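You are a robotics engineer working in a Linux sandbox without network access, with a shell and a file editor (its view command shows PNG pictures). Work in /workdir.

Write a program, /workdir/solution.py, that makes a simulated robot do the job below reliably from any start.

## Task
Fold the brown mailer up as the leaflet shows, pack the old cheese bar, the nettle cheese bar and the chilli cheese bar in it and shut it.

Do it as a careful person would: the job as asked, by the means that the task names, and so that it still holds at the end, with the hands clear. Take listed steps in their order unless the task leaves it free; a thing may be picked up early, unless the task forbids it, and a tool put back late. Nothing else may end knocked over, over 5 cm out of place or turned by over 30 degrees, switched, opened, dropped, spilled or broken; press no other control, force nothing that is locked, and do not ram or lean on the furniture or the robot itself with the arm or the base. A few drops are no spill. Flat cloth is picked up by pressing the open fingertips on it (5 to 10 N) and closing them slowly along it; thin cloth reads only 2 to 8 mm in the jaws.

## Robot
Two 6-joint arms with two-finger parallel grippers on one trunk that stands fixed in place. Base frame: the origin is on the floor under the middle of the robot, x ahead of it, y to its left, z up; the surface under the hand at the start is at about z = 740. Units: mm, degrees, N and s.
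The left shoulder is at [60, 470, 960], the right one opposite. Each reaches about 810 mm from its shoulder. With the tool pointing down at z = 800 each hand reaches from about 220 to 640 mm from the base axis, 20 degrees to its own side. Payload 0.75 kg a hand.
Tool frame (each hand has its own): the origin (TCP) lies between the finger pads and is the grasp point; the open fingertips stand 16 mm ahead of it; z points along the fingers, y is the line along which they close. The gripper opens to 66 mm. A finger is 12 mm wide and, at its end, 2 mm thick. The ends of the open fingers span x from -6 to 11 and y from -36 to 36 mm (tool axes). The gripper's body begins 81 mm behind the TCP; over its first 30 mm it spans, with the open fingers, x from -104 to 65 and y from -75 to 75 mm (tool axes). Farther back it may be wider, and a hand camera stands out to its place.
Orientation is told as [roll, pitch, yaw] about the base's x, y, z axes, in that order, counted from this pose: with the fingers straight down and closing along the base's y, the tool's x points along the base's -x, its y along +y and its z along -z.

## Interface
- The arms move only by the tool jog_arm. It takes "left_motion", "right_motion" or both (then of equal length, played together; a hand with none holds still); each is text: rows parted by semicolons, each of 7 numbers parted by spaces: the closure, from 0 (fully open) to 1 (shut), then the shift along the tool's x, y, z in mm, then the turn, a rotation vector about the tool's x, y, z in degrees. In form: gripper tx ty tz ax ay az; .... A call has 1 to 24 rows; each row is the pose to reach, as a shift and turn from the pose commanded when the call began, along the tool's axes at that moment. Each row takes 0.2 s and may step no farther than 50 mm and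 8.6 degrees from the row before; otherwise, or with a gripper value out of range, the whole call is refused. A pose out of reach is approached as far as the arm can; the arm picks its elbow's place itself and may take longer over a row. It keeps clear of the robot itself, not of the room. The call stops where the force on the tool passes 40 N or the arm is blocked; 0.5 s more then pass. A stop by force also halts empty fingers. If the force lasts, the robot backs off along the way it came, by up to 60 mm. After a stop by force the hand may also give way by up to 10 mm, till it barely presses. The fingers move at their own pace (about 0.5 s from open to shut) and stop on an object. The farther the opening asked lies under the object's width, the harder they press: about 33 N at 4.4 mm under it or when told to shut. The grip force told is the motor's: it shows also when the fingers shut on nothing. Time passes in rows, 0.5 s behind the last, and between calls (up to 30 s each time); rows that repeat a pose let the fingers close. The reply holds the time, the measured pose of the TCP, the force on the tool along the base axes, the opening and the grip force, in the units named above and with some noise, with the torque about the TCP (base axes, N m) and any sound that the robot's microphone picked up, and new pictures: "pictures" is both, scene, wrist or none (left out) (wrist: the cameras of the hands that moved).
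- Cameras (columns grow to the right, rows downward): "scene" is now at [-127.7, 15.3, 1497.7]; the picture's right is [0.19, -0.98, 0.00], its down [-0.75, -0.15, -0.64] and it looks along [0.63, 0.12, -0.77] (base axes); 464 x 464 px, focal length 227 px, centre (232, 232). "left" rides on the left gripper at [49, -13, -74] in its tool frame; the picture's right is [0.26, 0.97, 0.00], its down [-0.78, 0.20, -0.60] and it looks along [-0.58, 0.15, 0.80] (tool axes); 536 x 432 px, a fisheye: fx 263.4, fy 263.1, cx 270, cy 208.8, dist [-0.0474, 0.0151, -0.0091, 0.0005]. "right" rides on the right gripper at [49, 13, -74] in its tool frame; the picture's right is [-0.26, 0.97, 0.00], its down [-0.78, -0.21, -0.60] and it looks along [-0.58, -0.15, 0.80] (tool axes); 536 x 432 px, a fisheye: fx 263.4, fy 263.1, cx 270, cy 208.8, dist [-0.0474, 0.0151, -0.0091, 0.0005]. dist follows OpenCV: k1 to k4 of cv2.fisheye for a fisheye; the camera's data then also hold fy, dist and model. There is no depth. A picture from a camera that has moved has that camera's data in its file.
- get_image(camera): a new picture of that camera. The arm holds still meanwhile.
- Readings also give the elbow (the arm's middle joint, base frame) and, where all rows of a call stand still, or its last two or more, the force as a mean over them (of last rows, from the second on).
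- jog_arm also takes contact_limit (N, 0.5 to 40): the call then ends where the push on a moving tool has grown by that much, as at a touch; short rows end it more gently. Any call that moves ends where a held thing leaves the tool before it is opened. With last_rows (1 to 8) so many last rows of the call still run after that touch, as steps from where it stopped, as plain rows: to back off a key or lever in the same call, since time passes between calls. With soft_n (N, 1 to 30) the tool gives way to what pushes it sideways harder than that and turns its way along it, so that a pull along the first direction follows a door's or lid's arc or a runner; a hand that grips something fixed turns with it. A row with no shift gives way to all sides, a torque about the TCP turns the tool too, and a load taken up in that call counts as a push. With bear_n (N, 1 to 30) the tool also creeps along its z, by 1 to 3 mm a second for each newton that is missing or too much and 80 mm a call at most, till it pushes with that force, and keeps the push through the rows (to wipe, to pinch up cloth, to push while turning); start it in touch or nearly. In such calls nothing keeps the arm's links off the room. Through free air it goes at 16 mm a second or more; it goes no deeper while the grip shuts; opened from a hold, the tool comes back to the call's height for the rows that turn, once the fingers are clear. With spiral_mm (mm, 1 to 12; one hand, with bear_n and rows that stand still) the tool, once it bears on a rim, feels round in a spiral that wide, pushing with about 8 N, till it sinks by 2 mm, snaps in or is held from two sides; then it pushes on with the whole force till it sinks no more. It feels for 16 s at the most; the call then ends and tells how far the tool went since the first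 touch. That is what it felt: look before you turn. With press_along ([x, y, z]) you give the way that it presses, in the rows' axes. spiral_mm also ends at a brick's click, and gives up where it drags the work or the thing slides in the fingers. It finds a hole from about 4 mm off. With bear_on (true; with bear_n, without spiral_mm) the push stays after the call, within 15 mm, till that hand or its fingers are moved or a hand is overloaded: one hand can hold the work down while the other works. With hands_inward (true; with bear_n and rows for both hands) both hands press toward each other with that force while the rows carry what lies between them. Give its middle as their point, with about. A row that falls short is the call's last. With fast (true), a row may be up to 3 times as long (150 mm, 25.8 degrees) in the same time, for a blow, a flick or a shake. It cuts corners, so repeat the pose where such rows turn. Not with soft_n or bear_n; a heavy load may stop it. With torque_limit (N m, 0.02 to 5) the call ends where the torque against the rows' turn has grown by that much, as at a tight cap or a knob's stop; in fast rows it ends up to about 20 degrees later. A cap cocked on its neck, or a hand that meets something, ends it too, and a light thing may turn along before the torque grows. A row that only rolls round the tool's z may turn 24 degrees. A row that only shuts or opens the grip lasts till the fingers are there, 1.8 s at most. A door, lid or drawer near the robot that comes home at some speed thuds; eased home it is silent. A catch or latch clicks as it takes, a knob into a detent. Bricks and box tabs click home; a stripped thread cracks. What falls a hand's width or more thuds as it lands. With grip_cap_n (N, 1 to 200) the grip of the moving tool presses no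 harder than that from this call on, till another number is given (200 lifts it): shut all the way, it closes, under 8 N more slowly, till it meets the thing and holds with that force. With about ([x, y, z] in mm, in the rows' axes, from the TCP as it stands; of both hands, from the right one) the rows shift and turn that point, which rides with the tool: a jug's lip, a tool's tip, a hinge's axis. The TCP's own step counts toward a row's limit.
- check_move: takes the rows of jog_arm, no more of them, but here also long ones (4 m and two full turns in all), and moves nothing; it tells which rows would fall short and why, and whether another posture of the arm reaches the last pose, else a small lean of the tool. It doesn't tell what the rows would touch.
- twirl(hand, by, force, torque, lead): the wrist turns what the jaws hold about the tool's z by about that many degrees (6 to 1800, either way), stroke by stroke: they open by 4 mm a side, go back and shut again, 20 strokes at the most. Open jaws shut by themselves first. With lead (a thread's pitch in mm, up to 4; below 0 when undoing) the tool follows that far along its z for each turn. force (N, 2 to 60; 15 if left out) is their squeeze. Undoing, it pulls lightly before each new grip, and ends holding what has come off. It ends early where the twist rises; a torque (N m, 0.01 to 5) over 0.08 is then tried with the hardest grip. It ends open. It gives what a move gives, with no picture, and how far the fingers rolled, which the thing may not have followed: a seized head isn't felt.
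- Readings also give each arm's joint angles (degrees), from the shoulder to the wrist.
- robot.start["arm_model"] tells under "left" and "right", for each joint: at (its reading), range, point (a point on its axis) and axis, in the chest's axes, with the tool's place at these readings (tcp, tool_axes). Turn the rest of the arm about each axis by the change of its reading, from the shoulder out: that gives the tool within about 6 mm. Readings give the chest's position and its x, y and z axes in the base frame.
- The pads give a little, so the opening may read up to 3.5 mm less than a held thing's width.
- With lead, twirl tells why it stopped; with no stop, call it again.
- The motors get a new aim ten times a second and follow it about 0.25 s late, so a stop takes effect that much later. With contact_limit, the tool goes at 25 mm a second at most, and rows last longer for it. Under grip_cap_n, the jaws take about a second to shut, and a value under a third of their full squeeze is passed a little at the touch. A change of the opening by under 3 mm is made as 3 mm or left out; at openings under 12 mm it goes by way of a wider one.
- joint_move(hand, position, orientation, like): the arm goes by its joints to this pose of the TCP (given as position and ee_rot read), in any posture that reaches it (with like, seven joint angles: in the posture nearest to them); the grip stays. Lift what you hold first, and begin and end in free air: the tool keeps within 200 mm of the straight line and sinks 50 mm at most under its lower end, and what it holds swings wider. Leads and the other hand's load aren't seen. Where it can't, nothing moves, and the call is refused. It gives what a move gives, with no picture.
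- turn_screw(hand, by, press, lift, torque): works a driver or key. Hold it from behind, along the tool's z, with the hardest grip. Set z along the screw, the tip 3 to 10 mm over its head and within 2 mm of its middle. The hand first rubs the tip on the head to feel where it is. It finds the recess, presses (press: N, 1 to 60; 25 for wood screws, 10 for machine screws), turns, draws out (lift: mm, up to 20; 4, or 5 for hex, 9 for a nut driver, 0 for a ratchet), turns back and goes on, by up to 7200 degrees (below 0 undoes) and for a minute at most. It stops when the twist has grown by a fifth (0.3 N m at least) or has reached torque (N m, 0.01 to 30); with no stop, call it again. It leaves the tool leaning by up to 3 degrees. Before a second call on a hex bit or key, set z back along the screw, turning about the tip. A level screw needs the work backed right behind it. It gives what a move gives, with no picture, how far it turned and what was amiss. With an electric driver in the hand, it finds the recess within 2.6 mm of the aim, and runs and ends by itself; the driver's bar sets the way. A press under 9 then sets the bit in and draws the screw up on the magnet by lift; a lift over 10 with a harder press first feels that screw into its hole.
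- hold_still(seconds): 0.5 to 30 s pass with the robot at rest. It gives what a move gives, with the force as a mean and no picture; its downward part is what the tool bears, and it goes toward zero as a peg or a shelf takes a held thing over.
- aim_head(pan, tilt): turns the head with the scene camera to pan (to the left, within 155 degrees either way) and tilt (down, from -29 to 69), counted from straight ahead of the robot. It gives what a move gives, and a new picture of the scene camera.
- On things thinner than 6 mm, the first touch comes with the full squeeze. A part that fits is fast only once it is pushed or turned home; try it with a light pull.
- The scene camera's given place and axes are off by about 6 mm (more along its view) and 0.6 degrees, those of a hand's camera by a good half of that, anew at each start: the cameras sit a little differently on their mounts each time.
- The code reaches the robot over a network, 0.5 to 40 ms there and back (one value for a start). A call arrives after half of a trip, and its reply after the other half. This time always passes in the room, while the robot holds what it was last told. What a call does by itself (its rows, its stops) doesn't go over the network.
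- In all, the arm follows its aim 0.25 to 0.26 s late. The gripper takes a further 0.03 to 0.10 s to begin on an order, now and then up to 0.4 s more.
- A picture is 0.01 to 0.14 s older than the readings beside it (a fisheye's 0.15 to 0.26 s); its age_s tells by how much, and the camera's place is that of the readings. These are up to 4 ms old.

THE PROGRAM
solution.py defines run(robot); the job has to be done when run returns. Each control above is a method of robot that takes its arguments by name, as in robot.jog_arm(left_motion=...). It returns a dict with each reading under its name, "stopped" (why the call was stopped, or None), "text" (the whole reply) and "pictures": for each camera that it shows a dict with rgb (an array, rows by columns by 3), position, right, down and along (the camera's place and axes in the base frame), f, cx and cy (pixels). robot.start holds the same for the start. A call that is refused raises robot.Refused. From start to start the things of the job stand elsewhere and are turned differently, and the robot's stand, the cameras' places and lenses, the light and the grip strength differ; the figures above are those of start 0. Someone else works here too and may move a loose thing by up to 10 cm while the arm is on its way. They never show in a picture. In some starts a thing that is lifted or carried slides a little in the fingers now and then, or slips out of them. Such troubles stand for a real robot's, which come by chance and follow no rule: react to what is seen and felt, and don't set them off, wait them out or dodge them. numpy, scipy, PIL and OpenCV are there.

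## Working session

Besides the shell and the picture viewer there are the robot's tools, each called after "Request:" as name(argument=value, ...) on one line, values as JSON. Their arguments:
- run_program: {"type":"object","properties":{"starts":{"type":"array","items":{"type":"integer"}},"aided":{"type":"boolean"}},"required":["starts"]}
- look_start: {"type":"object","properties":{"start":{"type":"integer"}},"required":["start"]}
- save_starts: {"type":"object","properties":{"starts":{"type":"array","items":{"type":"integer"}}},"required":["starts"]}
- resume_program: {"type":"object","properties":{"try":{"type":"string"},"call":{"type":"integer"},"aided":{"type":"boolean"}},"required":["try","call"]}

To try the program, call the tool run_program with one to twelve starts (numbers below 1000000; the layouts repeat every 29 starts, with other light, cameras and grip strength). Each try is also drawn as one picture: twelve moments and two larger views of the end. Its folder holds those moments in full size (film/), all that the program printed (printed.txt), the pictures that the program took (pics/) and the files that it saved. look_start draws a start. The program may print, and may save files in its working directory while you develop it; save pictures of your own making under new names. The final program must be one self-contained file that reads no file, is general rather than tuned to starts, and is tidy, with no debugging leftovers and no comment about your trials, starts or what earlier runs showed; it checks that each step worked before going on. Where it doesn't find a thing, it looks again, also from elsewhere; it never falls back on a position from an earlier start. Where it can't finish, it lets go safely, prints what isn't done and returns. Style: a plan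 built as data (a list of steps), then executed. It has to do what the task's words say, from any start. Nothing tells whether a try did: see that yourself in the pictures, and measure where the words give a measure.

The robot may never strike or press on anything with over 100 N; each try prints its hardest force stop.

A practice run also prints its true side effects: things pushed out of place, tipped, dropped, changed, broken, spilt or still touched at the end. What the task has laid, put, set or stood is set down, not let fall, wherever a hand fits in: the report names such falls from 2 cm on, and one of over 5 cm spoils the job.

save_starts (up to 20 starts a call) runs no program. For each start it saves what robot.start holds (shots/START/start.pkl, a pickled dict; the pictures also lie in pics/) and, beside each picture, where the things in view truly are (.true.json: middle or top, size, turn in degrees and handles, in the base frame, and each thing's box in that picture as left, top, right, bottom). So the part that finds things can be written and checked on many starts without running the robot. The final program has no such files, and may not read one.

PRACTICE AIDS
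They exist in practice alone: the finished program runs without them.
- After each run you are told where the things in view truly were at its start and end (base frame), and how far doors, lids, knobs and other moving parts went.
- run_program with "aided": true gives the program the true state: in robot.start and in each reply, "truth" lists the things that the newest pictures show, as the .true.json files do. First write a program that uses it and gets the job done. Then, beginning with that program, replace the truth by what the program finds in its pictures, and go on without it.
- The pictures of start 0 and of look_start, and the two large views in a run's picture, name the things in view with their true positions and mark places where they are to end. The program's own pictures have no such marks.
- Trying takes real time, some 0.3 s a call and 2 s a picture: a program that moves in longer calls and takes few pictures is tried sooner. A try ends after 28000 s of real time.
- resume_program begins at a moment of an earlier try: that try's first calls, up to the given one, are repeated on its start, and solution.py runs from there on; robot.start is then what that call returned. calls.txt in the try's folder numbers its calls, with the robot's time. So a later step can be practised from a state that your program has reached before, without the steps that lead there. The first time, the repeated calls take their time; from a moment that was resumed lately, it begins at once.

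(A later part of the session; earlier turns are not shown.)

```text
start 17: the program ran to its end; ended at 1295 s after 818 calls; force stops 1, the hardest at 40 N; side effects: none; picture: runs/082_start17/film.png
truly, at the start (base frame, mm): brown mailer middle [355.0, 78.0, 741.0], turned -117.0 degrees; old cheese bar middle [330.0, 357.0, 749.0], turned -112.0 degrees; brown mailer inside top [358.0, 77.0, 743.0], turned -117.0 degrees; nettle cheese bar middle [595.0, 220.0, 749.0], turned 50.0 degrees; chilli cheese bar middle [431.0, -345.0, 749.0], turned 142.0 degrees; brown mailer right back ear middle [374.0, -74.0, 741.0], turned to 0.0 degrees (shut 90.0, open 0.0); brown mailer right outer wall middle [294.0, -40.0, 741.0], turned to -0.0 degrees (shut 90.0, open 0.0); brown mailer right wall top middle [279.0, -69.0, 741.0], turned to 0.0 degrees (shut 90.0, open 0.0); brown mailer right inner wall middle [264.0, -98.0, 741.0], turned to 0.0 degrees (shut 90.0, open 0.0); brown mailer right lid wing middle [460.0, -104.0, 741.0], turned to 0.0 degrees (shut 90.0, open 0.0); brown mailer back wall middle [433.0, 38.0, 741.0], turned to -0.0 degrees (shut 90.0, open 0.0); brown mailer right front ear middle [219.0, 6.0, 741.0], turned to -0.0 degrees (shut 90.0, open 0.0); brown mailer left inner wall middle [445.0, 255.0, 741.0], turned to 0.0 degrees (shut 90.0, open 0.0); brown mailer lid middle [511.0, -2.0, 741.0], turned to -0.0 degrees (shut 90.0, open 0.0); brown mailer front wall middle [276.0, 119.0, 741.0], turned to 0.0 degrees (shut 90.0, open 0.0); brown mailer left wall top middle [430.0, 226.0, 741.0], turned to 0.0 degrees (shut 90.0, open 0.0)
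truly, at the end (base frame, mm): brown mailer right wall top middle [396.0, -110.0, 801.0], turned to 88.3 degrees (shut 90.0, open 0.0); brown mailer left wall top middle [372.0, 89.0, 801.0], turned to 87.5 degrees (shut 90.0, open 0.0); brown mailer right outer wall middle [397.0, -114.0, 771.0], turned to 89.5 degrees (shut 90.0, open 0.0); brown mailer right inner wall middle [396.0, -106.0, 772.0], turned to 91.0 degrees (shut 90.0, open 0.0); brown mailer left outer wall middle [371.0, 92.0, 771.0], turned to 89.5 degrees (shut 90.0, open 0.0); brown mailer left lid wing middle [373.0, 81.0, 777.0], turned to 89.0 degrees (shut 90.0, open 0.0)
truly, parts that move: brown mailer right back ear turns from 90 (shut) to 0 (open) degrees: 0 at the start, -20.2 to 146.9 on the way, 89.5 at the end; brown mailer right outer wall turns from 90 (shut) to 0 (open) degrees: -0 at the start, -0.1 to 90.3 on the way, 89.5 at the end; brown mailer right wall top turns from 90 (shut) to 0 (open) degrees: 0 at the start, -0.1 to 97.8 on the way, 88.3 at the end; brown mailer right inner wall turns from 90 (shut) to 0 (open) degrees: 0 at the start, 0 to 109.6 on the way, 91 at the end; brown mailer right lid wing turns from 90 (shut) to 0 (open) degrees: 0 at the start, 0 to 156.5 on the way, 91.9 at the end; brown mailer back wall turns from 90 (shut) to 0 (open) degrees: -0 at the start, -0 to 143.5 on the way, 91.2 at the end; brown mailer right front ear turns from 90 (shut) to 0 (open) degrees: -0 at the start, -23.8 to 145.9 on the way, 89.5 at the end; brown mailer left inner wall turns from 90 (shut) to 0 (open) degrees: 0 at the start, -0.1 to 106.7 on the way, 91.8 at the end
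done

start 18: the program ran to its end; ended at 957 s after 651 calls; force stops 1, the hardest at 40 N; side effects: none; picture: runs/082_start18/film.png
truly, at the start (base frame, mm): brown mailer middle [339.0, -81.0, 741.0], turned -112.0 degrees; old cheese bar middle [521.0, 151.0, 749.0], turned 89.0 degrees; brown mailer inside top [342.0, -83.0, 743.0], turned -112.0 degrees; nettle cheese bar middle [410.0, 226.0, 749.0], turned -131.0 degrees; chilli cheese bar middle [314.0, -443.0, 749.0], turned 0.0 degrees; brown mailer right back ear middle [373.0, -231.0, 741.0], turned to 0.0 degrees (shut 90.0, open 0.0); brown mailer right lid wing middle [460.0, -253.0, 741.0], turned to 0.0 degrees (shut 90.0, open 0.0); brown mailer right outer wall middle [289.0, -205.0, 741.0], turned to -0.0 degrees (shut 90.0, open 0.0); brown mailer right wall top middle [277.0, -236.0, 741.0], turned to 0.0 degrees (shut 90.0, open 0.0); brown mailer right inner wall middle [265.0, -266.0, 741.0], turned to 0.0 degrees (shut 90.0, open 0.0); brown mailer back wall middle [421.0, -114.0, 741.0], turned to -0.0 degrees (shut 90.0, open 0.0); brown mailer lid middle [502.0, -147.0, 741.0], turned to -0.0 degrees (shut 90.0, open 0.0); brown mailer right front ear middle [211.0, -166.0, 741.0], turned to -0.0 degrees (shut 90.0, open 0.0); brown mailer tuck flap middle [579.0, -177.0, 741.0], turned to -0.0 degrees (shut 90.0, open 0.0); brown mailer front wall middle [257.0, -49.0, 741.0], turned to 0.0 degrees (shut 90.0, open 0.0); brown mailer left front ear middle [304.0, 68.0, 741.0], turned to -0.0 degrees (shut 90.0, open 0.0)
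truly, at the end (base frame, mm): brown mailer middle [379.0, -2.0, 741.0], turned -84.0 degrees; old cheese bar middle [521.0, 151.0, 749.0], turned 89.0 degrees; brown mailer inside top [383.0, -2.0, 743.0], turned -84.0 degrees; nettle cheese bar middle [475.0, 381.0, 749.0], turned 139.0 degrees; chilli cheese bar middle [438.0, -457.0, 749.0], turned 31.0 degrees; brown mailer left lid wing middle [427.0, 117.0, 859.0], turned to 0.0 degrees (shut 90.0, open 0.0); brown mailer right lid wing middle [451.0, -109.0, 859.0], turned to 1.4 degrees (shut 90.0, open 0.0); brown mailer right wall top middle [390.0, -102.0, 801.0], turned to 87.0 degrees (shut 90.0, open 0.0); brown mailer left wall top middle [368.0, 98.0, 801.0], turned to 87.1 degrees (shut 90.0, open 0.0); brown mailer right front ear middle [357.0, -105.0, 770.0], turned to 89.5 degrees (shut 90.0, open 0.0); brown mailer right outer wall middle [391.0, -105.0, 771.0], turned to 89.5 degrees (shut 90.0, open 0.0); brown mailer left outer wall middle [368.0, 101.0, 771.0], turned to 89.5 degrees (shut 90.0, open 0.0); brown mailer right inner wall middle [390.0, -98.0, 772.0], turned to 92.3 degrees (shut 90.0, open 0.0); brown mailer right back ear middle [423.0, -98.0, 770.0], turned to 89.5 degrees (shut 90.0, open 0.0)
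truly, parts that move: brown mailer right back ear turns from 90 (shut) to 0 (open) degrees: 0 at the start, -19.2 to 147.2 on the way, 89.5 at the end; brown mailer right lid wing turns from 90 (shut) to 0 (open) degrees: 0 at the start, 0 to 1.9 on the way, 1.4 at the end; brown mailer right outer wall turns from 90 (shut) to 0 (open) degrees: -0 at the start, -0.1 to 91.4 on the way, 89.5 at the end; brown mailer right wall top turns from 90 (shut) to 0 (open) degrees: 0 at the start, 0 to 92.5 on the way, 87 at the end; brown mailer right inner wall turns from 90 (shut) to 0 (open) degrees: 0 at the start, 0 to 110.4 on the way, 92.3 at the end; brown mailer back wall turns from 90 (shut) to 0 (open) degrees: -0 at the start, -0 to 143.4 on the way, 89.3 at the end; brown mailer lid turns from 90 (shut) to 0 (open) degrees: -0 at the start, -0.2 to 1.4 on the way, 0.3 at the end; brown mailer right front ear turns from 90 (shut) to 0 (open) degrees: -0 at the start, -23.1 to 148.8 on the way, 89.5 at the end
not done: pack the old cheese bar; pack the nettle cheese bar; pack the chilli cheese bar; bend the lid's left wing and its tuck; bend the lid's right

start 21: the program ran to its end; ended at 1355 s after 887 calls; force stops 1, the hardest at 40 N; side effects: none; picture: runs/082_start21/film.png
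truly, at the start (base frame, mm): brown mailer middle [287.0, 14.0, 741.0], turned -89.0 degrees; old cheese bar middle [375.0, 402.0, 749.0], turned 161.0 degrees; brown mailer inside top [291.0, 14.0, 743.0], turned -89.0 degrees; nettle cheese bar middle [563.0, 276.0, 749.0], turned 154.0 degrees; chilli cheese bar middle [437.0, -252.0, 749.0], turned 133.0 degrees; brown mailer right back ear middle [376.0, -111.0, 741.0], turned to 0.0 degrees (shut 90.0, open 0.0); brown mailer right outer wall middle [289.0, -119.0, 741.0], turned to -0.0 degrees (shut 90.0, open 0.0); brown mailer right wall top middle [289.0, -152.0, 741.0], turned to 0.0 degrees (shut 90.0, open 0.0); brown mailer back wall middle [376.0, 15.0, 741.0], turned to -0.0 degrees (shut 90.0, open 0.0); brown mailer right inner wall middle [290.0, -184.0, 741.0], turned to 0.0 degrees (shut 90.0, open 0.0); brown mailer right lid wing middle [465.0, -97.0, 741.0], turned to 0.0 degrees (shut 90.0, open 0.0); brown mailer right front ear middle [202.0, -113.0, 741.0], turned to -0.0 degrees (shut 90.0, open 0.0); brown mailer lid middle [462.0, 17.0, 741.0], turned to -0.0 degrees (shut 90.0, open 0.0); brown mailer front wall middle [199.0, 13.0, 741.0], turned to 0.0 degrees (shut 90.0, open 0.0); brown mailer left inner wall middle [284.0, 212.0, 741.0], turned to 0.0 degrees (shut 90.0, open 0.0); brown mailer left wall top middle [284.0, 180.0, 741.0], turned to 0.0 degrees (shut 90.0, open 0.0)
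truly, at the end (base frame, mm): brown mailer left wall top middle [378.0, 101.0, 801.0], turned to 87.2 degrees (shut 90.0, open 0.0); brown mailer right wall top middle [408.0, -97.0, 801.0], turned to 87.9 degrees (shut 90.0, open 0.0); brown mailer left outer wall middle [377.0, 104.0, 771.0], turned to 89.5 degrees (shut 90.0, open 0.0); brown mailer right outer wall middle [408.0, -101.0, 771.0], turned to 89.5 degrees (shut 90.0, open 0.0); brown mailer left lid wing middle [379.0, 91.0, 777.0], turned to 93.3 degrees (shut 90.0, open 0.0); brown mailer right inner wall middle [407.0, -94.0, 772.0], turned to 91.4 degrees (shut 90.0, open 0.0)
truly, parts that move: brown mailer right back ear turns from 90 (shut) to 0 (open) degrees: 0 at the start, -18 to 147 on the way, 89.5 at the end; brown mailer right outer wall turns from 90 (shut) to 0 (open) degrees: -0 at the start, -0.1 to 90.6 on the way, 89.5 at the end; brown mailer right wall top turns from 90 (shut) to 0 (open) degrees: 0 at the start, -0.1 to 97.9 on the way, 87.9 at the end; brown mailer back wall turns from 90 (shut) to 0 (open) degrees: -0 at the start, -0 to 143.4 on the way, 91 at the end; brown mailer right inner wall turns from 90 (shut) to 0 (open) degrees: 0 at the start, 0 to 109.8 on the way, 91.4 at the end; brown mailer right lid wing turns from 90 (shut) to 0 (open) degrees: 0 at the start, 0 to 156.2 on the way, 92.6 at the end; brown mailer right front ear turns from 90 (shut) to 0 (open) degrees: -0 at the start, -22.5 to 154.3 on the way, 89.5 at the end; brown mailer lid turns from 90 (shut) to 0 (open) degrees: -0 at the start, -1.2 to 91.5 on the way, 91.2 at the end
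done

start 23: the program ran to its end; ended at 1197 s after 754 calls; force stops 0; side effects: none; picture: runs/082_start23/film.png
truly, at the start (base frame, mm): brown mailer middle [331.0, -40.0, 741.0], turned -110.0 degrees; old cheese bar middle [501.0, 209.0, 749.0], turned 53.0 degrees; brown mailer inside top [335.0, -41.0, 743.0], turned -110.0 degrees; nettle cheese bar middle [565.0, 427.0, 749.0], turned 161.0 degrees; chilli cheese bar middle [316.0, -383.0, 749.0], turned 159.0 degrees; brown mailer left inner wall middle [400.0, 146.0, 741.0], turned to 0.0 degrees (shut 90.0, open 0.0); brown mailer left wall top middle [388.0, 116.0, 741.0], turned to 0.0 degrees (shut 90.0, open 0.0); brown mailer back wall middle [414.0, -71.0, 741.0], turned to -0.0 degrees (shut 90.0, open 0.0); brown mailer right outer wall middle [285.0, -165.0, 741.0], turned to -0.0 degrees (shut 90.0, open 0.0); brown mailer left outer wall middle [377.0, 85.0, 741.0], turned to -0.0 degrees (shut 90.0, open 0.0); brown mailer right back ear middle [369.0, -188.0, 741.0], turned to 0.0 degrees (shut 90.0, open 0.0); brown mailer left front ear middle [293.0, 109.0, 741.0], turned to -0.0 degrees (shut 90.0, open 0.0); brown mailer right wall top middle [274.0, -195.0, 741.0], turned to 0.0 degrees (shut 90.0, open 0.0); brown mailer front wall middle [248.0, -9.0, 741.0], turned to 0.0 degrees (shut 90.0, open 0.0); brown mailer right front ear middle [206.0, -128.0, 741.0], turned to -0.0 degrees (shut 90.0, open 0.0); brown mailer right inner wall middle [262.0, -226.0, 741.0], turned to 0.0 degrees (shut 90.0, open 0.0)
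truly, at the end (base frame, mm): brown mailer right wall top middle [397.0, -122.0, 801.0], turned to 90.3 degrees (shut 90.0, open 0.0); brown mailer right outer wall middle [397.0, -125.0, 771.0], turned to 89.5 degrees (shut 90.0, open 0.0); brown mailer right inner wall middle [397.0, -118.0, 771.0], turned to 89.0 degrees (shut 90.0, open 0.0); brown mailer left wall top middle [387.0, 79.0, 801.0], turned to 87.5 degrees (shut 90.0, open 0.0); brown mailer left outer wall middle [387.0, 82.0, 771.0], turned to 89.5 degrees (shut 90.0, open 0.0)
truly, parts that move: brown mailer left inner wall turns from 90 (shut) to 0 (open) degrees: 0 at the start, -0.1 to 105.4 on the way, 91.8 at the end; brown mailer left wall top turns from 90 (shut) to 0 (open) degrees: 0 at the start, -0.2 to 100 on the way, 87.5 at the end; brown mailer back wall turns from 90 (shut) to 0 (open) degrees: -0 at the start, -0 to 144 on the way, 91 at the end; brown mailer right outer wall turns from 90 (shut) to 0 (open) degrees: -0 at the start, -0.1 to 90.4 on the way, 89.5 at the end; brown mailer left outer wall turns from 90 (shut) to 0 (open) degrees: -0 at the start, -0.1 to 90.4 on the way, 89.5 at the end; brown mailer right back ear turns from 90 (shut) to 0 (open) degrees: 0 at the start, -21.1 to 147.3 on the way, 89.5 at the end; brown mailer left front ear turns from 90 (shut) to 0 (open) degrees: -0 at the start, -22.1 to 147.2 on the way, 89.5 at the end; brown mailer right wall top turns from 90 (shut) to 0 (open) degrees: 0 at the start, -0.2 to 97.2 on the way, 90.3 at the end
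done

start 24: the program ran to its end; ended at 1298 s after 832 calls; force stops 0; side effects: none; picture: runs/082_start24/film.png
truly, at the start (base frame, mm): brown mailer middle [348.0, -67.0, 741.0], turned -84.0 degrees; old cheese bar middle [296.0, 201.0, 749.0], turned 179.0 degrees; brown mailer inside top [352.0, -67.0, 743.0], turned -84.0 degrees; nettle cheese bar middle [315.0, 361.0, 749.0], turned -142.0 degrees; chilli cheese bar middle [440.0, -398.0, 749.0], turned -36.0 degrees; brown mailer left inner wall middle [326.0, 130.0, 741.0], turned to 0.0 degrees (shut 90.0, open 0.0); brown mailer left wall top middle [330.0, 98.0, 741.0], turned to 0.0 degrees (shut 90.0, open 0.0); brown mailer left outer wall middle [334.0, 65.0, 741.0], turned to -0.0 degrees (shut 90.0, open 0.0); brown mailer right front ear middle [276.0, -202.0, 741.0], turned to -0.0 degrees (shut 90.0, open 0.0); brown mailer right outer wall middle [363.0, -199.0, 741.0], turned to -0.0 degrees (shut 90.0, open 0.0); brown mailer right wall top middle [367.0, -232.0, 741.0], turned to 0.0 degrees (shut 90.0, open 0.0); brown mailer front wall middle [261.0, -77.0, 741.0], turned to 0.0 degrees (shut 90.0, open 0.0); brown mailer left front ear middle [248.0, 48.0, 741.0], turned to -0.0 degrees (shut 90.0, open 0.0); brown mailer left back ear middle [421.0, 68.0, 741.0], turned to 0.0 degrees (shut 90.0, open 0.0); brown mailer right inner wall middle [371.0, -264.0, 741.0], turned to 0.0 degrees (shut 90.0, open 0.0); brown mailer right back ear middle [449.0, -183.0, 741.0], turned to 0.0 degrees (shut 90.0, open 0.0)
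truly, at the end (base frame, mm): brown mailer right wall top middle [402.0, -109.0, 801.0], turned to 86.6 degrees (shut 90.0, open 0.0); brown mailer left wall top middle [382.0, 90.0, 801.0], turned to 87.6 degrees (shut 90.0, open 0.0); brown mailer right outer wall middle [402.0, -112.0, 771.0], turned to 89.5 degrees (shut 90.0, open 0.0); brown mailer right inner wall middle [402.0, -105.0, 772.0], turned to 92.7 degrees (shut 90.0, open 0.0); brown mailer left outer wall middle [381.0, 93.0, 771.0], turned to 89.5 degrees (shut 90.0, open 0.0); brown mailer left lid wing middle [383.0, 81.0, 777.0], turned to 92.2 degrees (shut 90.0, open 0.0)
truly, parts that move: brown mailer left inner wall turns from 90 (shut) to 0 (open) degrees: 0 at the start, 0 to 107.2 on the way, 91.7 at the end; brown mailer left wall top turns from 90 (shut) to 0 (open) degrees: 0 at the start, 0 to 99.3 on the way, 87.6 at the end; brown mailer left outer wall turns from 90 (shut) to 0 (open) degrees: -0 at the start, -0.1 to 90.4 on the way, 89.5 at the end; brown mailer right front ear turns from 90 (shut) to 0 (open) degrees: -0 at the start, -25.3 to 156.2 on the way, 89.5 at the end; brown mailer right outer wall turns from 90 (shut) to 0 (open) degrees: -0 at the start, -0.1 to 91.1 on the way, 89.5 at the end; brown mailer right wall top turns from 90 (shut) to 0 (open) degrees: 0 at the start, 0 to 94 on the way, 86.6 at the end; brown mailer front wall turns from 90 (shut) to 0 (open) degrees: 0 at the start, 0 to 145.4 on the way, 89.3 at the end; brown mailer left front ear turns from 90 (shut) to 0 (open) degrees: -0 at the start, -25.3 to 144.3 on the way, 89.5 at the end
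done

start 25: the program ran to its end; ended at 415 s after 324 calls; force stops 0; side effects: none; picture: runs/082_start25/film.png
truly, at the start (base frame, mm): brown mailer middle [321.0, -53.0, 741.0], turned -106.0 degrees; old cheese bar middle [398.0, 216.0, 749.0], turned 112.0 degrees; brown mailer inside top [325.0, -54.0, 743.0], turned -106.0 degrees; nettle cheese bar middle [301.0, 350.0, 749.0], turned 75.0 degrees; chilli cheese bar middle [443.0, -408.0, 749.0], turned -170.0 degrees; brown mailer right back ear middle [370.0, -198.0, 741.0], turned to 0.0 degrees (shut 90.0, open 0.0); brown mailer left inner wall middle [376.0, 137.0, 741.0], turned to 0.0 degrees (shut 90.0, open 0.0); brown mailer left wall top middle [367.0, 106.0, 741.0], turned to 0.0 degrees (shut 90.0, open 0.0); brown mailer right outer wall middle [285.0, -181.0, 741.0], turned to -0.0 degrees (shut 90.0, open 0.0); brown mailer right lid wing middle [460.0, -211.0, 741.0], turned to 0.0 degrees (shut 90.0, open 0.0); brown mailer right wall top middle [275.0, -213.0, 741.0], turned to 0.0 degrees (shut 90.0, open 0.0); brown mailer left outer wall middle [358.0, 75.0, 741.0], turned to -0.0 degrees (shut 90.0, open 0.0); brown mailer back wall middle [406.0, -78.0, 741.0], turned to -0.0 degrees (shut 90.0, open 0.0); brown mailer right inner wall middle [267.0, -244.0, 741.0], turned to 0.0 degrees (shut 90.0, open 0.0); brown mailer left front ear middle [272.0, 92.0, 741.0], turned to -0.0 degrees (shut 90.0, open 0.0); brown mailer lid middle [490.0, -102.0, 741.0], turned to -0.0 degrees (shut 90.0, open 0.0)
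truly, at the end (base frame, mm): brown mailer middle [279.0, 45.0, 742.0], turned -91.0 degrees; old cheese bar middle [477.0, 381.0, 749.0], turned -40.0 degrees; brown mailer inside top [283.0, 45.0, 743.0], turned -91.0 degrees; nettle cheese bar middle [417.0, 481.0, 749.0], turned 32.0 degrees; chilli cheese bar middle [435.0, -493.0, 749.0], turned -154.0 degrees; brown mailer left inner wall middle [280.0, 243.0, 743.0], turned to 0.2 degrees (shut 90.0, open 0.0); brown mailer left wall top middle [280.0, 211.0, 742.0], turned to 0.4 degrees (shut 90.0, open 0.0); brown mailer left outer wall middle [280.0, 178.0, 742.0], turned to 0.9 degrees (shut 90.0, open 0.0); brown mailer left back ear middle [367.0, 170.0, 742.0], turned to 0.8 degrees (shut 90.0, open 0.0); brown mailer right inner wall middle [277.0, -153.0, 742.0], turned to 0.0 degrees (shut 90.0, open 0.0); brown mailer left front ear middle [193.0, 172.0, 742.0], turned to 1.0 degrees (shut 90.0, open 0.0); brown mailer right wall top middle [277.0, -121.0, 742.0], turned to -0.0 degrees (shut 90.0, open 0.0); brown mailer left lid wing middle [456.0, 157.0, 742.0], turned to 0.2 degrees (shut 90.0, open 0.0); brown mailer right outer wall middle [277.0, -88.0, 742.0], turned to 0.0 degrees (shut 90.0, open 0.0)
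truly, parts that move: brown mailer right back ear turns from 90 (shut) to 0 (open) degrees: 0 at the start, 0 to 37.9 on the way, 18.4 at the end; brown mailer left inner wall turns from 90 (shut) to 0 (open) degrees: 0 at the start, 0 to 0.2 on the way, 0.2 at the end; brown mailer left wall top turns from 90 (shut) to 0 (open) degrees: 0 at the start, 0 to 0.4 on the way, 0.4 at the end; brown mailer right outer wall turns from 90 (shut) to 0 (open) degrees: -0 at the start, -0 to -0 on the way, 0 at the end; brown mailer right lid wing turns from 90 (shut) to 0 (open) degrees: 0 at the start, 0 to 0.1 on the way, 0.1 at the end; brown mailer right wall top turns from 90 (shut) to 0 (open) degrees: 0 at the start, 0 to 0 on the way, -0 at the end; brown mailer left outer wall turns from 90 (shut) to 0 (open) degrees: -0 at the start, -0 to 0.9 on the way, 0.9 at the end; brown mailer back wall turns from 90 (shut) to 0 (open) degrees: -0 at the start, -0 to -0 on the way, -0 at the end
not done: raise the back wall; raise the front wall; fold the left ears in; fold the right ears in; stand the walls upright; roll the right side wall

start 26: the program ran to its end; ended at 1297 s after 838 calls; force stops 0; side effects: none; picture: runs/082_start26/film.png
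truly, at the start (base frame, mm): brown mailer middle [289.0, 158.0, 741.0], turned -98.0 degrees; old cheese bar middle [540.0, 314.0, 749.0], turned -146.0 degrees; brown mailer inside top [293.0, 157.0, 743.0], turned -98.0 degrees; nettle cheese bar middle [526.0, 469.0, 749.0], turned 80.0 degrees; chilli cheese bar middle [480.0, -303.0, 749.0], turned -83.0 degrees; brown mailer left inner wall middle [317.0, 354.0, 741.0], turned to 0.0 degrees (shut 90.0, open 0.0); brown mailer right inner wall middle [261.0, -38.0, 741.0], turned to 0.0 degrees (shut 90.0, open 0.0); brown mailer right wall top middle [265.0, -6.0, 741.0], turned to 0.0 degrees (shut 90.0, open 0.0); brown mailer right outer wall middle [270.0, 26.0, 741.0], turned to -0.0 degrees (shut 90.0, open 0.0); brown mailer left wall top middle [312.0, 322.0, 741.0], turned to 0.0 degrees (shut 90.0, open 0.0); brown mailer right back ear middle [357.0, 21.0, 741.0], turned to 0.0 degrees (shut 90.0, open 0.0); brown mailer left back ear middle [393.0, 270.0, 741.0], turned to 0.0 degrees (shut 90.0, open 0.0); brown mailer left outer wall middle [308.0, 289.0, 741.0], turned to -0.0 degrees (shut 90.0, open 0.0); brown mailer right front ear middle [185.0, 45.0, 741.0], turned to -0.0 degrees (shut 90.0, open 0.0); brown mailer left lid wing middle [480.0, 245.0, 741.0], turned to 0.0 degrees (shut 90.0, open 0.0); brown mailer right lid wing middle [447.0, 20.0, 741.0], turned to 0.0 degrees (shut 90.0, open 0.0)
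truly, at the end (base frame, mm): brown mailer left wall top middle [388.0, 118.0, 801.0], turned to 87.4 degrees (shut 90.0, open 0.0); brown mailer left outer wall middle [388.0, 121.0, 771.0], turned to 89.5 degrees (shut 90.0, open 0.0); brown mailer right wall top middle [374.0, -82.0, 801.0], turned to 87.6 degrees (shut 90.0, open 0.0); brown mailer left lid wing middle [387.0, 109.0, 776.0], turned to 93.2 degrees (shut 90.0, open 0.0); brown mailer right outer wall middle [374.0, -85.0, 771.0], turned to 89.5 degrees (shut 90.0, open 0.0); brown mailer right inner wall middle [374.0, -78.0, 772.0], turned to 91.7 degrees (shut 90.0, open 0.0)
truly, parts that move: brown mailer left inner wall turns from 90 (shut) to 0 (open) degrees: 0 at the start, 0 to 106.7 on the way, 91.9 at the end; brown mailer right inner wall turns from 90 (shut) to 0 (open) degrees: 0 at the start, 0 to 110.2 on the way, 91.7 at the end; brown mailer right wall top turns from 90 (shut) to 0 (open) degrees: 0 at the start, 0 to 98.1 on the way, 87.6 at the end; brown mailer right outer wall turns from 90 (shut) to 0 (open) degrees: -0 at the start, -0.1 to 90.4 on the way, 89.5 at the end; brown mailer left wall top turns from 90 (shut) to 0 (open) degrees: 0 at the start, 0 to 99.4 on the way, 87.4 at the end; brown mailer right back ear turns from 90 (shut) to 0 (open) degrees: 0 at the start, -6.7 to 148.1 on the way, 89.5 at the end; brown mailer left back ear turns from 90 (shut) to 0 (open) degrees: 0 at the start, -20.7 to 143.5 on the way, 89.5 at the end; brown mailer left outer wall turns from 90 (shut) to 0 (open) degrees: -0 at the start, -0.1 to 90.3 on the way, 89.5 at the end
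done

start 27: the program ran to its end; ended at 1031 s after 688 calls; force stops 0; side effects: none; picture: runs/082_start27/film.png
truly, at the start (base frame, mm): brown mailer middle [282.0, -78.0, 741.0], turned -110.0 degrees; old cheese bar middle [533.0, 317.0, 749.0], turned -171.0 degrees; brown mailer inside top [286.0, -80.0, 743.0], turned -110.0 degrees; nettle cheese bar middle [339.0, 312.0, 749.0], turned 156.0 degrees; chilli cheese bar middle [351.0, -342.0, 749.0], turned 39.0 degrees; brown mailer right back ear middle [321.0, -227.0, 741.0], turned to 0.0 degrees (shut 90.0, open 0.0); brown mailer right lid wing middle [409.0, -246.0, 741.0], turned to 0.0 degrees (shut 90.0, open 0.0); brown mailer back wall middle [366.0, -109.0, 741.0], turned to -0.0 degrees (shut 90.0, open 0.0); brown mailer lid middle [447.0, -139.0, 741.0], turned to -0.0 degrees (shut 90.0, open 0.0); brown mailer left inner wall middle [351.0, 108.0, 741.0], turned to 0.0 degrees (shut 90.0, open 0.0); brown mailer left wall top middle [340.0, 77.0, 741.0], turned to 0.0 degrees (shut 90.0, open 0.0); brown mailer right outer wall middle [236.0, -203.0, 741.0], turned to -0.0 degrees (shut 90.0, open 0.0); brown mailer right wall top middle [225.0, -234.0, 741.0], turned to 0.0 degrees (shut 90.0, open 0.0); brown mailer left outer wall middle [329.0, 46.0, 741.0], turned to -0.0 degrees (shut 90.0, open 0.0); brown mailer tuck flap middle [525.0, -168.0, 741.0], turned to -0.0 degrees (shut 90.0, open 0.0); brown mailer left front ear middle [244.0, 70.0, 741.0], turned to -0.0 degrees (shut 90.0, open 0.0)
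truly, at the end (base frame, mm): brown mailer middle [383.0, -7.0, 741.0], turned -81.0 degrees; old cheese bar middle [400.0, -58.0, 752.0], turned -169.0 degrees; brown mailer inside top [387.0, -6.0, 743.0], turned -81.0 degrees; nettle cheese bar middle [246.0, 285.0, 749.0], turned 157.0 degrees; chilli cheese bar middle [444.0, -460.0, 749.0], turned 31.0 degrees; brown mailer left lid wing middle [425.0, 115.0, 859.0], turned to 0.0 degrees (shut 90.0, open 0.0); brown mailer right lid wing middle [460.0, -110.0, 859.0], turned to 1.4 degrees (shut 90.0, open 0.0); brown mailer right wall top middle [399.0, -106.0, 801.0], turned to 87.9 degrees (shut 90.0, open 0.0); brown mailer left wall top middle [368.0, 92.0, 801.0], turned to 87.2 degrees (shut 90.0, open 0.0); brown mailer right front ear middle [366.0, -111.0, 770.0], turned to 89.5 degrees (shut 90.0, open 0.0); brown mailer right outer wall middle [399.0, -109.0, 771.0], turned to 89.5 degrees (shut 90.0, open 0.0); brown mailer left outer wall middle [367.0, 95.0, 771.0], turned to 89.5 degrees (shut 90.0, open 0.0); brown mailer right inner wall middle [398.0, -102.0, 772.0], turned to 91.4 degrees (shut 90.0, open 0.0); brown mailer right back ear middle [431.0, -101.0, 770.0], turned to 89.5 degrees (shut 90.0, open 0.0)
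truly, parts that move: brown mailer right back ear turns from 90 (shut) to 0 (open) degrees: 0 at the start, -18.7 to 146.9 on the way, 89.5 at the end; brown mailer right lid wing turns from 90 (shut) to 0 (open) degrees: 0 at the start, 0 to 1.9 on the way, 1.4 at the end; brown mailer back wall turns from 90 (shut) to 0 (open) degrees: -0 at the start, -0 to 142.8 on the way, 89.4 at the end; brown mailer lid turns from 90 (shut) to 0 (open) degrees: -0 at the start, -0.1 to 1.8 on the way, 0.3 at the end; brown mailer left inner wall turns from 90 (shut) to 0 (open) degrees: 0 at the start, 0 to 107 on the way, 92.1 at the end; brown mailer left wall top turns from 90 (shut) to 0 (open) degrees: 0 at the start, 0 to 99.2 on the way, 87.2 at the end; brown mailer right outer wall turns from 90 (shut) to 0 (open) degrees: -0 at the start, -0.1 to 90.6 on the way, 89.5 at the end; brown mailer right wall top turns from 90 (shut) to 0 (open) degrees: 0 at the start, 0 to 97.7 on the way, 87.9 at the end
not done: pack the nettle cheese bar; pack the chilli cheese bar; bend the lid's left wing and its tuck; bend the lid's right wing and its tuck; bend

start 28: the program ran to its end; ended at 1285 s after 805 calls; force stops 0; side effects: none; picture: runs/082_start28/film.png
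truly, at the start (base frame, mm): brown mailer middle [326.0, 60.0, 741.0], turned -104.0 degrees; old cheese bar middle [480.0, 418.0, 749.0], turned -174.0 degrees; brown mailer inside top [330.0, 59.0, 743.0], turned -104.0 degrees; nettle cheese bar middle [326.0, 435.0, 749.0], turned 44.0 degrees; chilli cheese bar middle [524.0, -285.0, 749.0], turned -145.0 degrees; brown mailer left inner wall middle [375.0, 252.0, 741.0], turned to 0.0 degrees (shut 90.0, open 0.0); brown mailer left wall top middle [367.0, 220.0, 741.0], turned to 0.0 degrees (shut 90.0, open 0.0); brown mailer left outer wall middle [359.0, 189.0, 741.0], turned to -0.0 degrees (shut 90.0, open 0.0); brown mailer left front ear middle [273.0, 203.0, 741.0], turned to -0.0 degrees (shut 90.0, open 0.0); brown mailer right outer wall middle [294.0, -69.0, 741.0], turned to -0.0 degrees (shut 90.0, open 0.0); brown mailer right front ear middle [211.0, -41.0, 741.0], turned to -0.0 degrees (shut 90.0, open 0.0); brown mailer front wall middle [241.0, 81.0, 741.0], turned to 0.0 degrees (shut 90.0, open 0.0); brown mailer right wall top middle [286.0, -101.0, 741.0], turned to 0.0 degrees (shut 90.0, open 0.0); brown mailer right inner wall middle [278.0, -133.0, 741.0], turned to 0.0 degrees (shut 90.0, open 0.0); brown mailer right back ear middle [380.0, -84.0, 741.0], turned to 0.0 degrees (shut 90.0, open 0.0); brown mailer left back ear middle [442.0, 160.0, 741.0], turned to 0.0 degrees (shut 90.0, open 0.0)
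truly, at the end (base frame, mm): brown mailer left wall top middle [385.0, 106.0, 801.0], turned to 87.9 degrees (shut 90.0, open 0.0); brown mailer left outer wall middle [386.0, 110.0, 771.0], turned to 89.5 degrees (shut 90.0, open 0.0); brown mailer right wall top middle [374.0, -94.0, 801.0], turned to 87.3 degrees (shut 90.0, open 0.0); brown mailer left lid wing middle [385.0, 97.0, 777.0], turned to 92.0 degrees (shut 90.0, open 0.0); brown mailer right outer wall middle [373.0, -97.0, 771.0], turned to 89.5 degrees (shut 90.0, open 0.0); brown mailer right inner wall middle [374.0, -90.0, 772.0], turned to 92.0 degrees (shut 90.0, open 0.0)
truly, parts that move: brown mailer left inner wall turns from 90 (shut) to 0 (open) degrees: 0 at the start, 0 to 104.8 on the way, 91.4 at the end; brown mailer left wall top turns from 90 (shut) to 0 (open) degrees: 0 at the start, -0.2 to 99.4 on the way, 87.9 at the end; brown mailer left outer wall turns from 90 (shut) to 0 (open) degrees: -0 at the start, -0.1 to 90.4 on the way, 89.5 at the end; brown mailer left front ear turns from 90 (shut) to 0 (open) degrees: -0 at the start, -19.9 to 142.8 on the way, 89.5 at the end; brown mailer right outer wall turns from 90 (shut) to 0 (open) degrees: -0 at the start, -0.1 to 90.7 on the way, 89.5 at the end; brown mailer right front ear turns from 90 (shut) to 0 (open) degrees: -0 at the start, -19.9 to 147 on the way, 89.5 at the end; brown mailer front wall turns from 90 (shut) to 0 (open) degrees: 0 at the start, 0 to 143.5 on the way, 89.3 at the end; brown mailer right wall top turns from 90 (shut) to 0 (open) degrees: 0 at the start, -0.2 to 97.5 on the way, 87.3 at the end
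done
```

```bash
cd /workdir && ls && wc -l src/*
```

```text
arm0.py
b.sh
build.sh
caldata.py
clr.py
dry.py
dry2.py
dry3.py
e1.py
kin.py
mont.py
pics
res.py
runs
shots
showlog.py
solution.py
src
start0
sub.py
t1.py
t_cal.py
t_cal2.py
t_cal3.py
t_fing.py
t_k.py
t_k2.py
t_k3.py
t_lay.py
t_outline.py
t_tips.py
t_track.py
tmp
vfit.py
vis.py
vt.py
   143 src/a_geom.py
   380 src/b_motion.py
   118 src/c_model.py
   355 src/d_vision.py
   171 src/d_world.py
    97 src/dev.py
   281 src/e_fold.py
   200 src/f_pack.py
   145 src/g_close.py
   164 src/h_plan.py
     7 src/x1.py
    10 src/x2.py
    13 src/x3.py
    14 src/x_res.py
  2098 total
```

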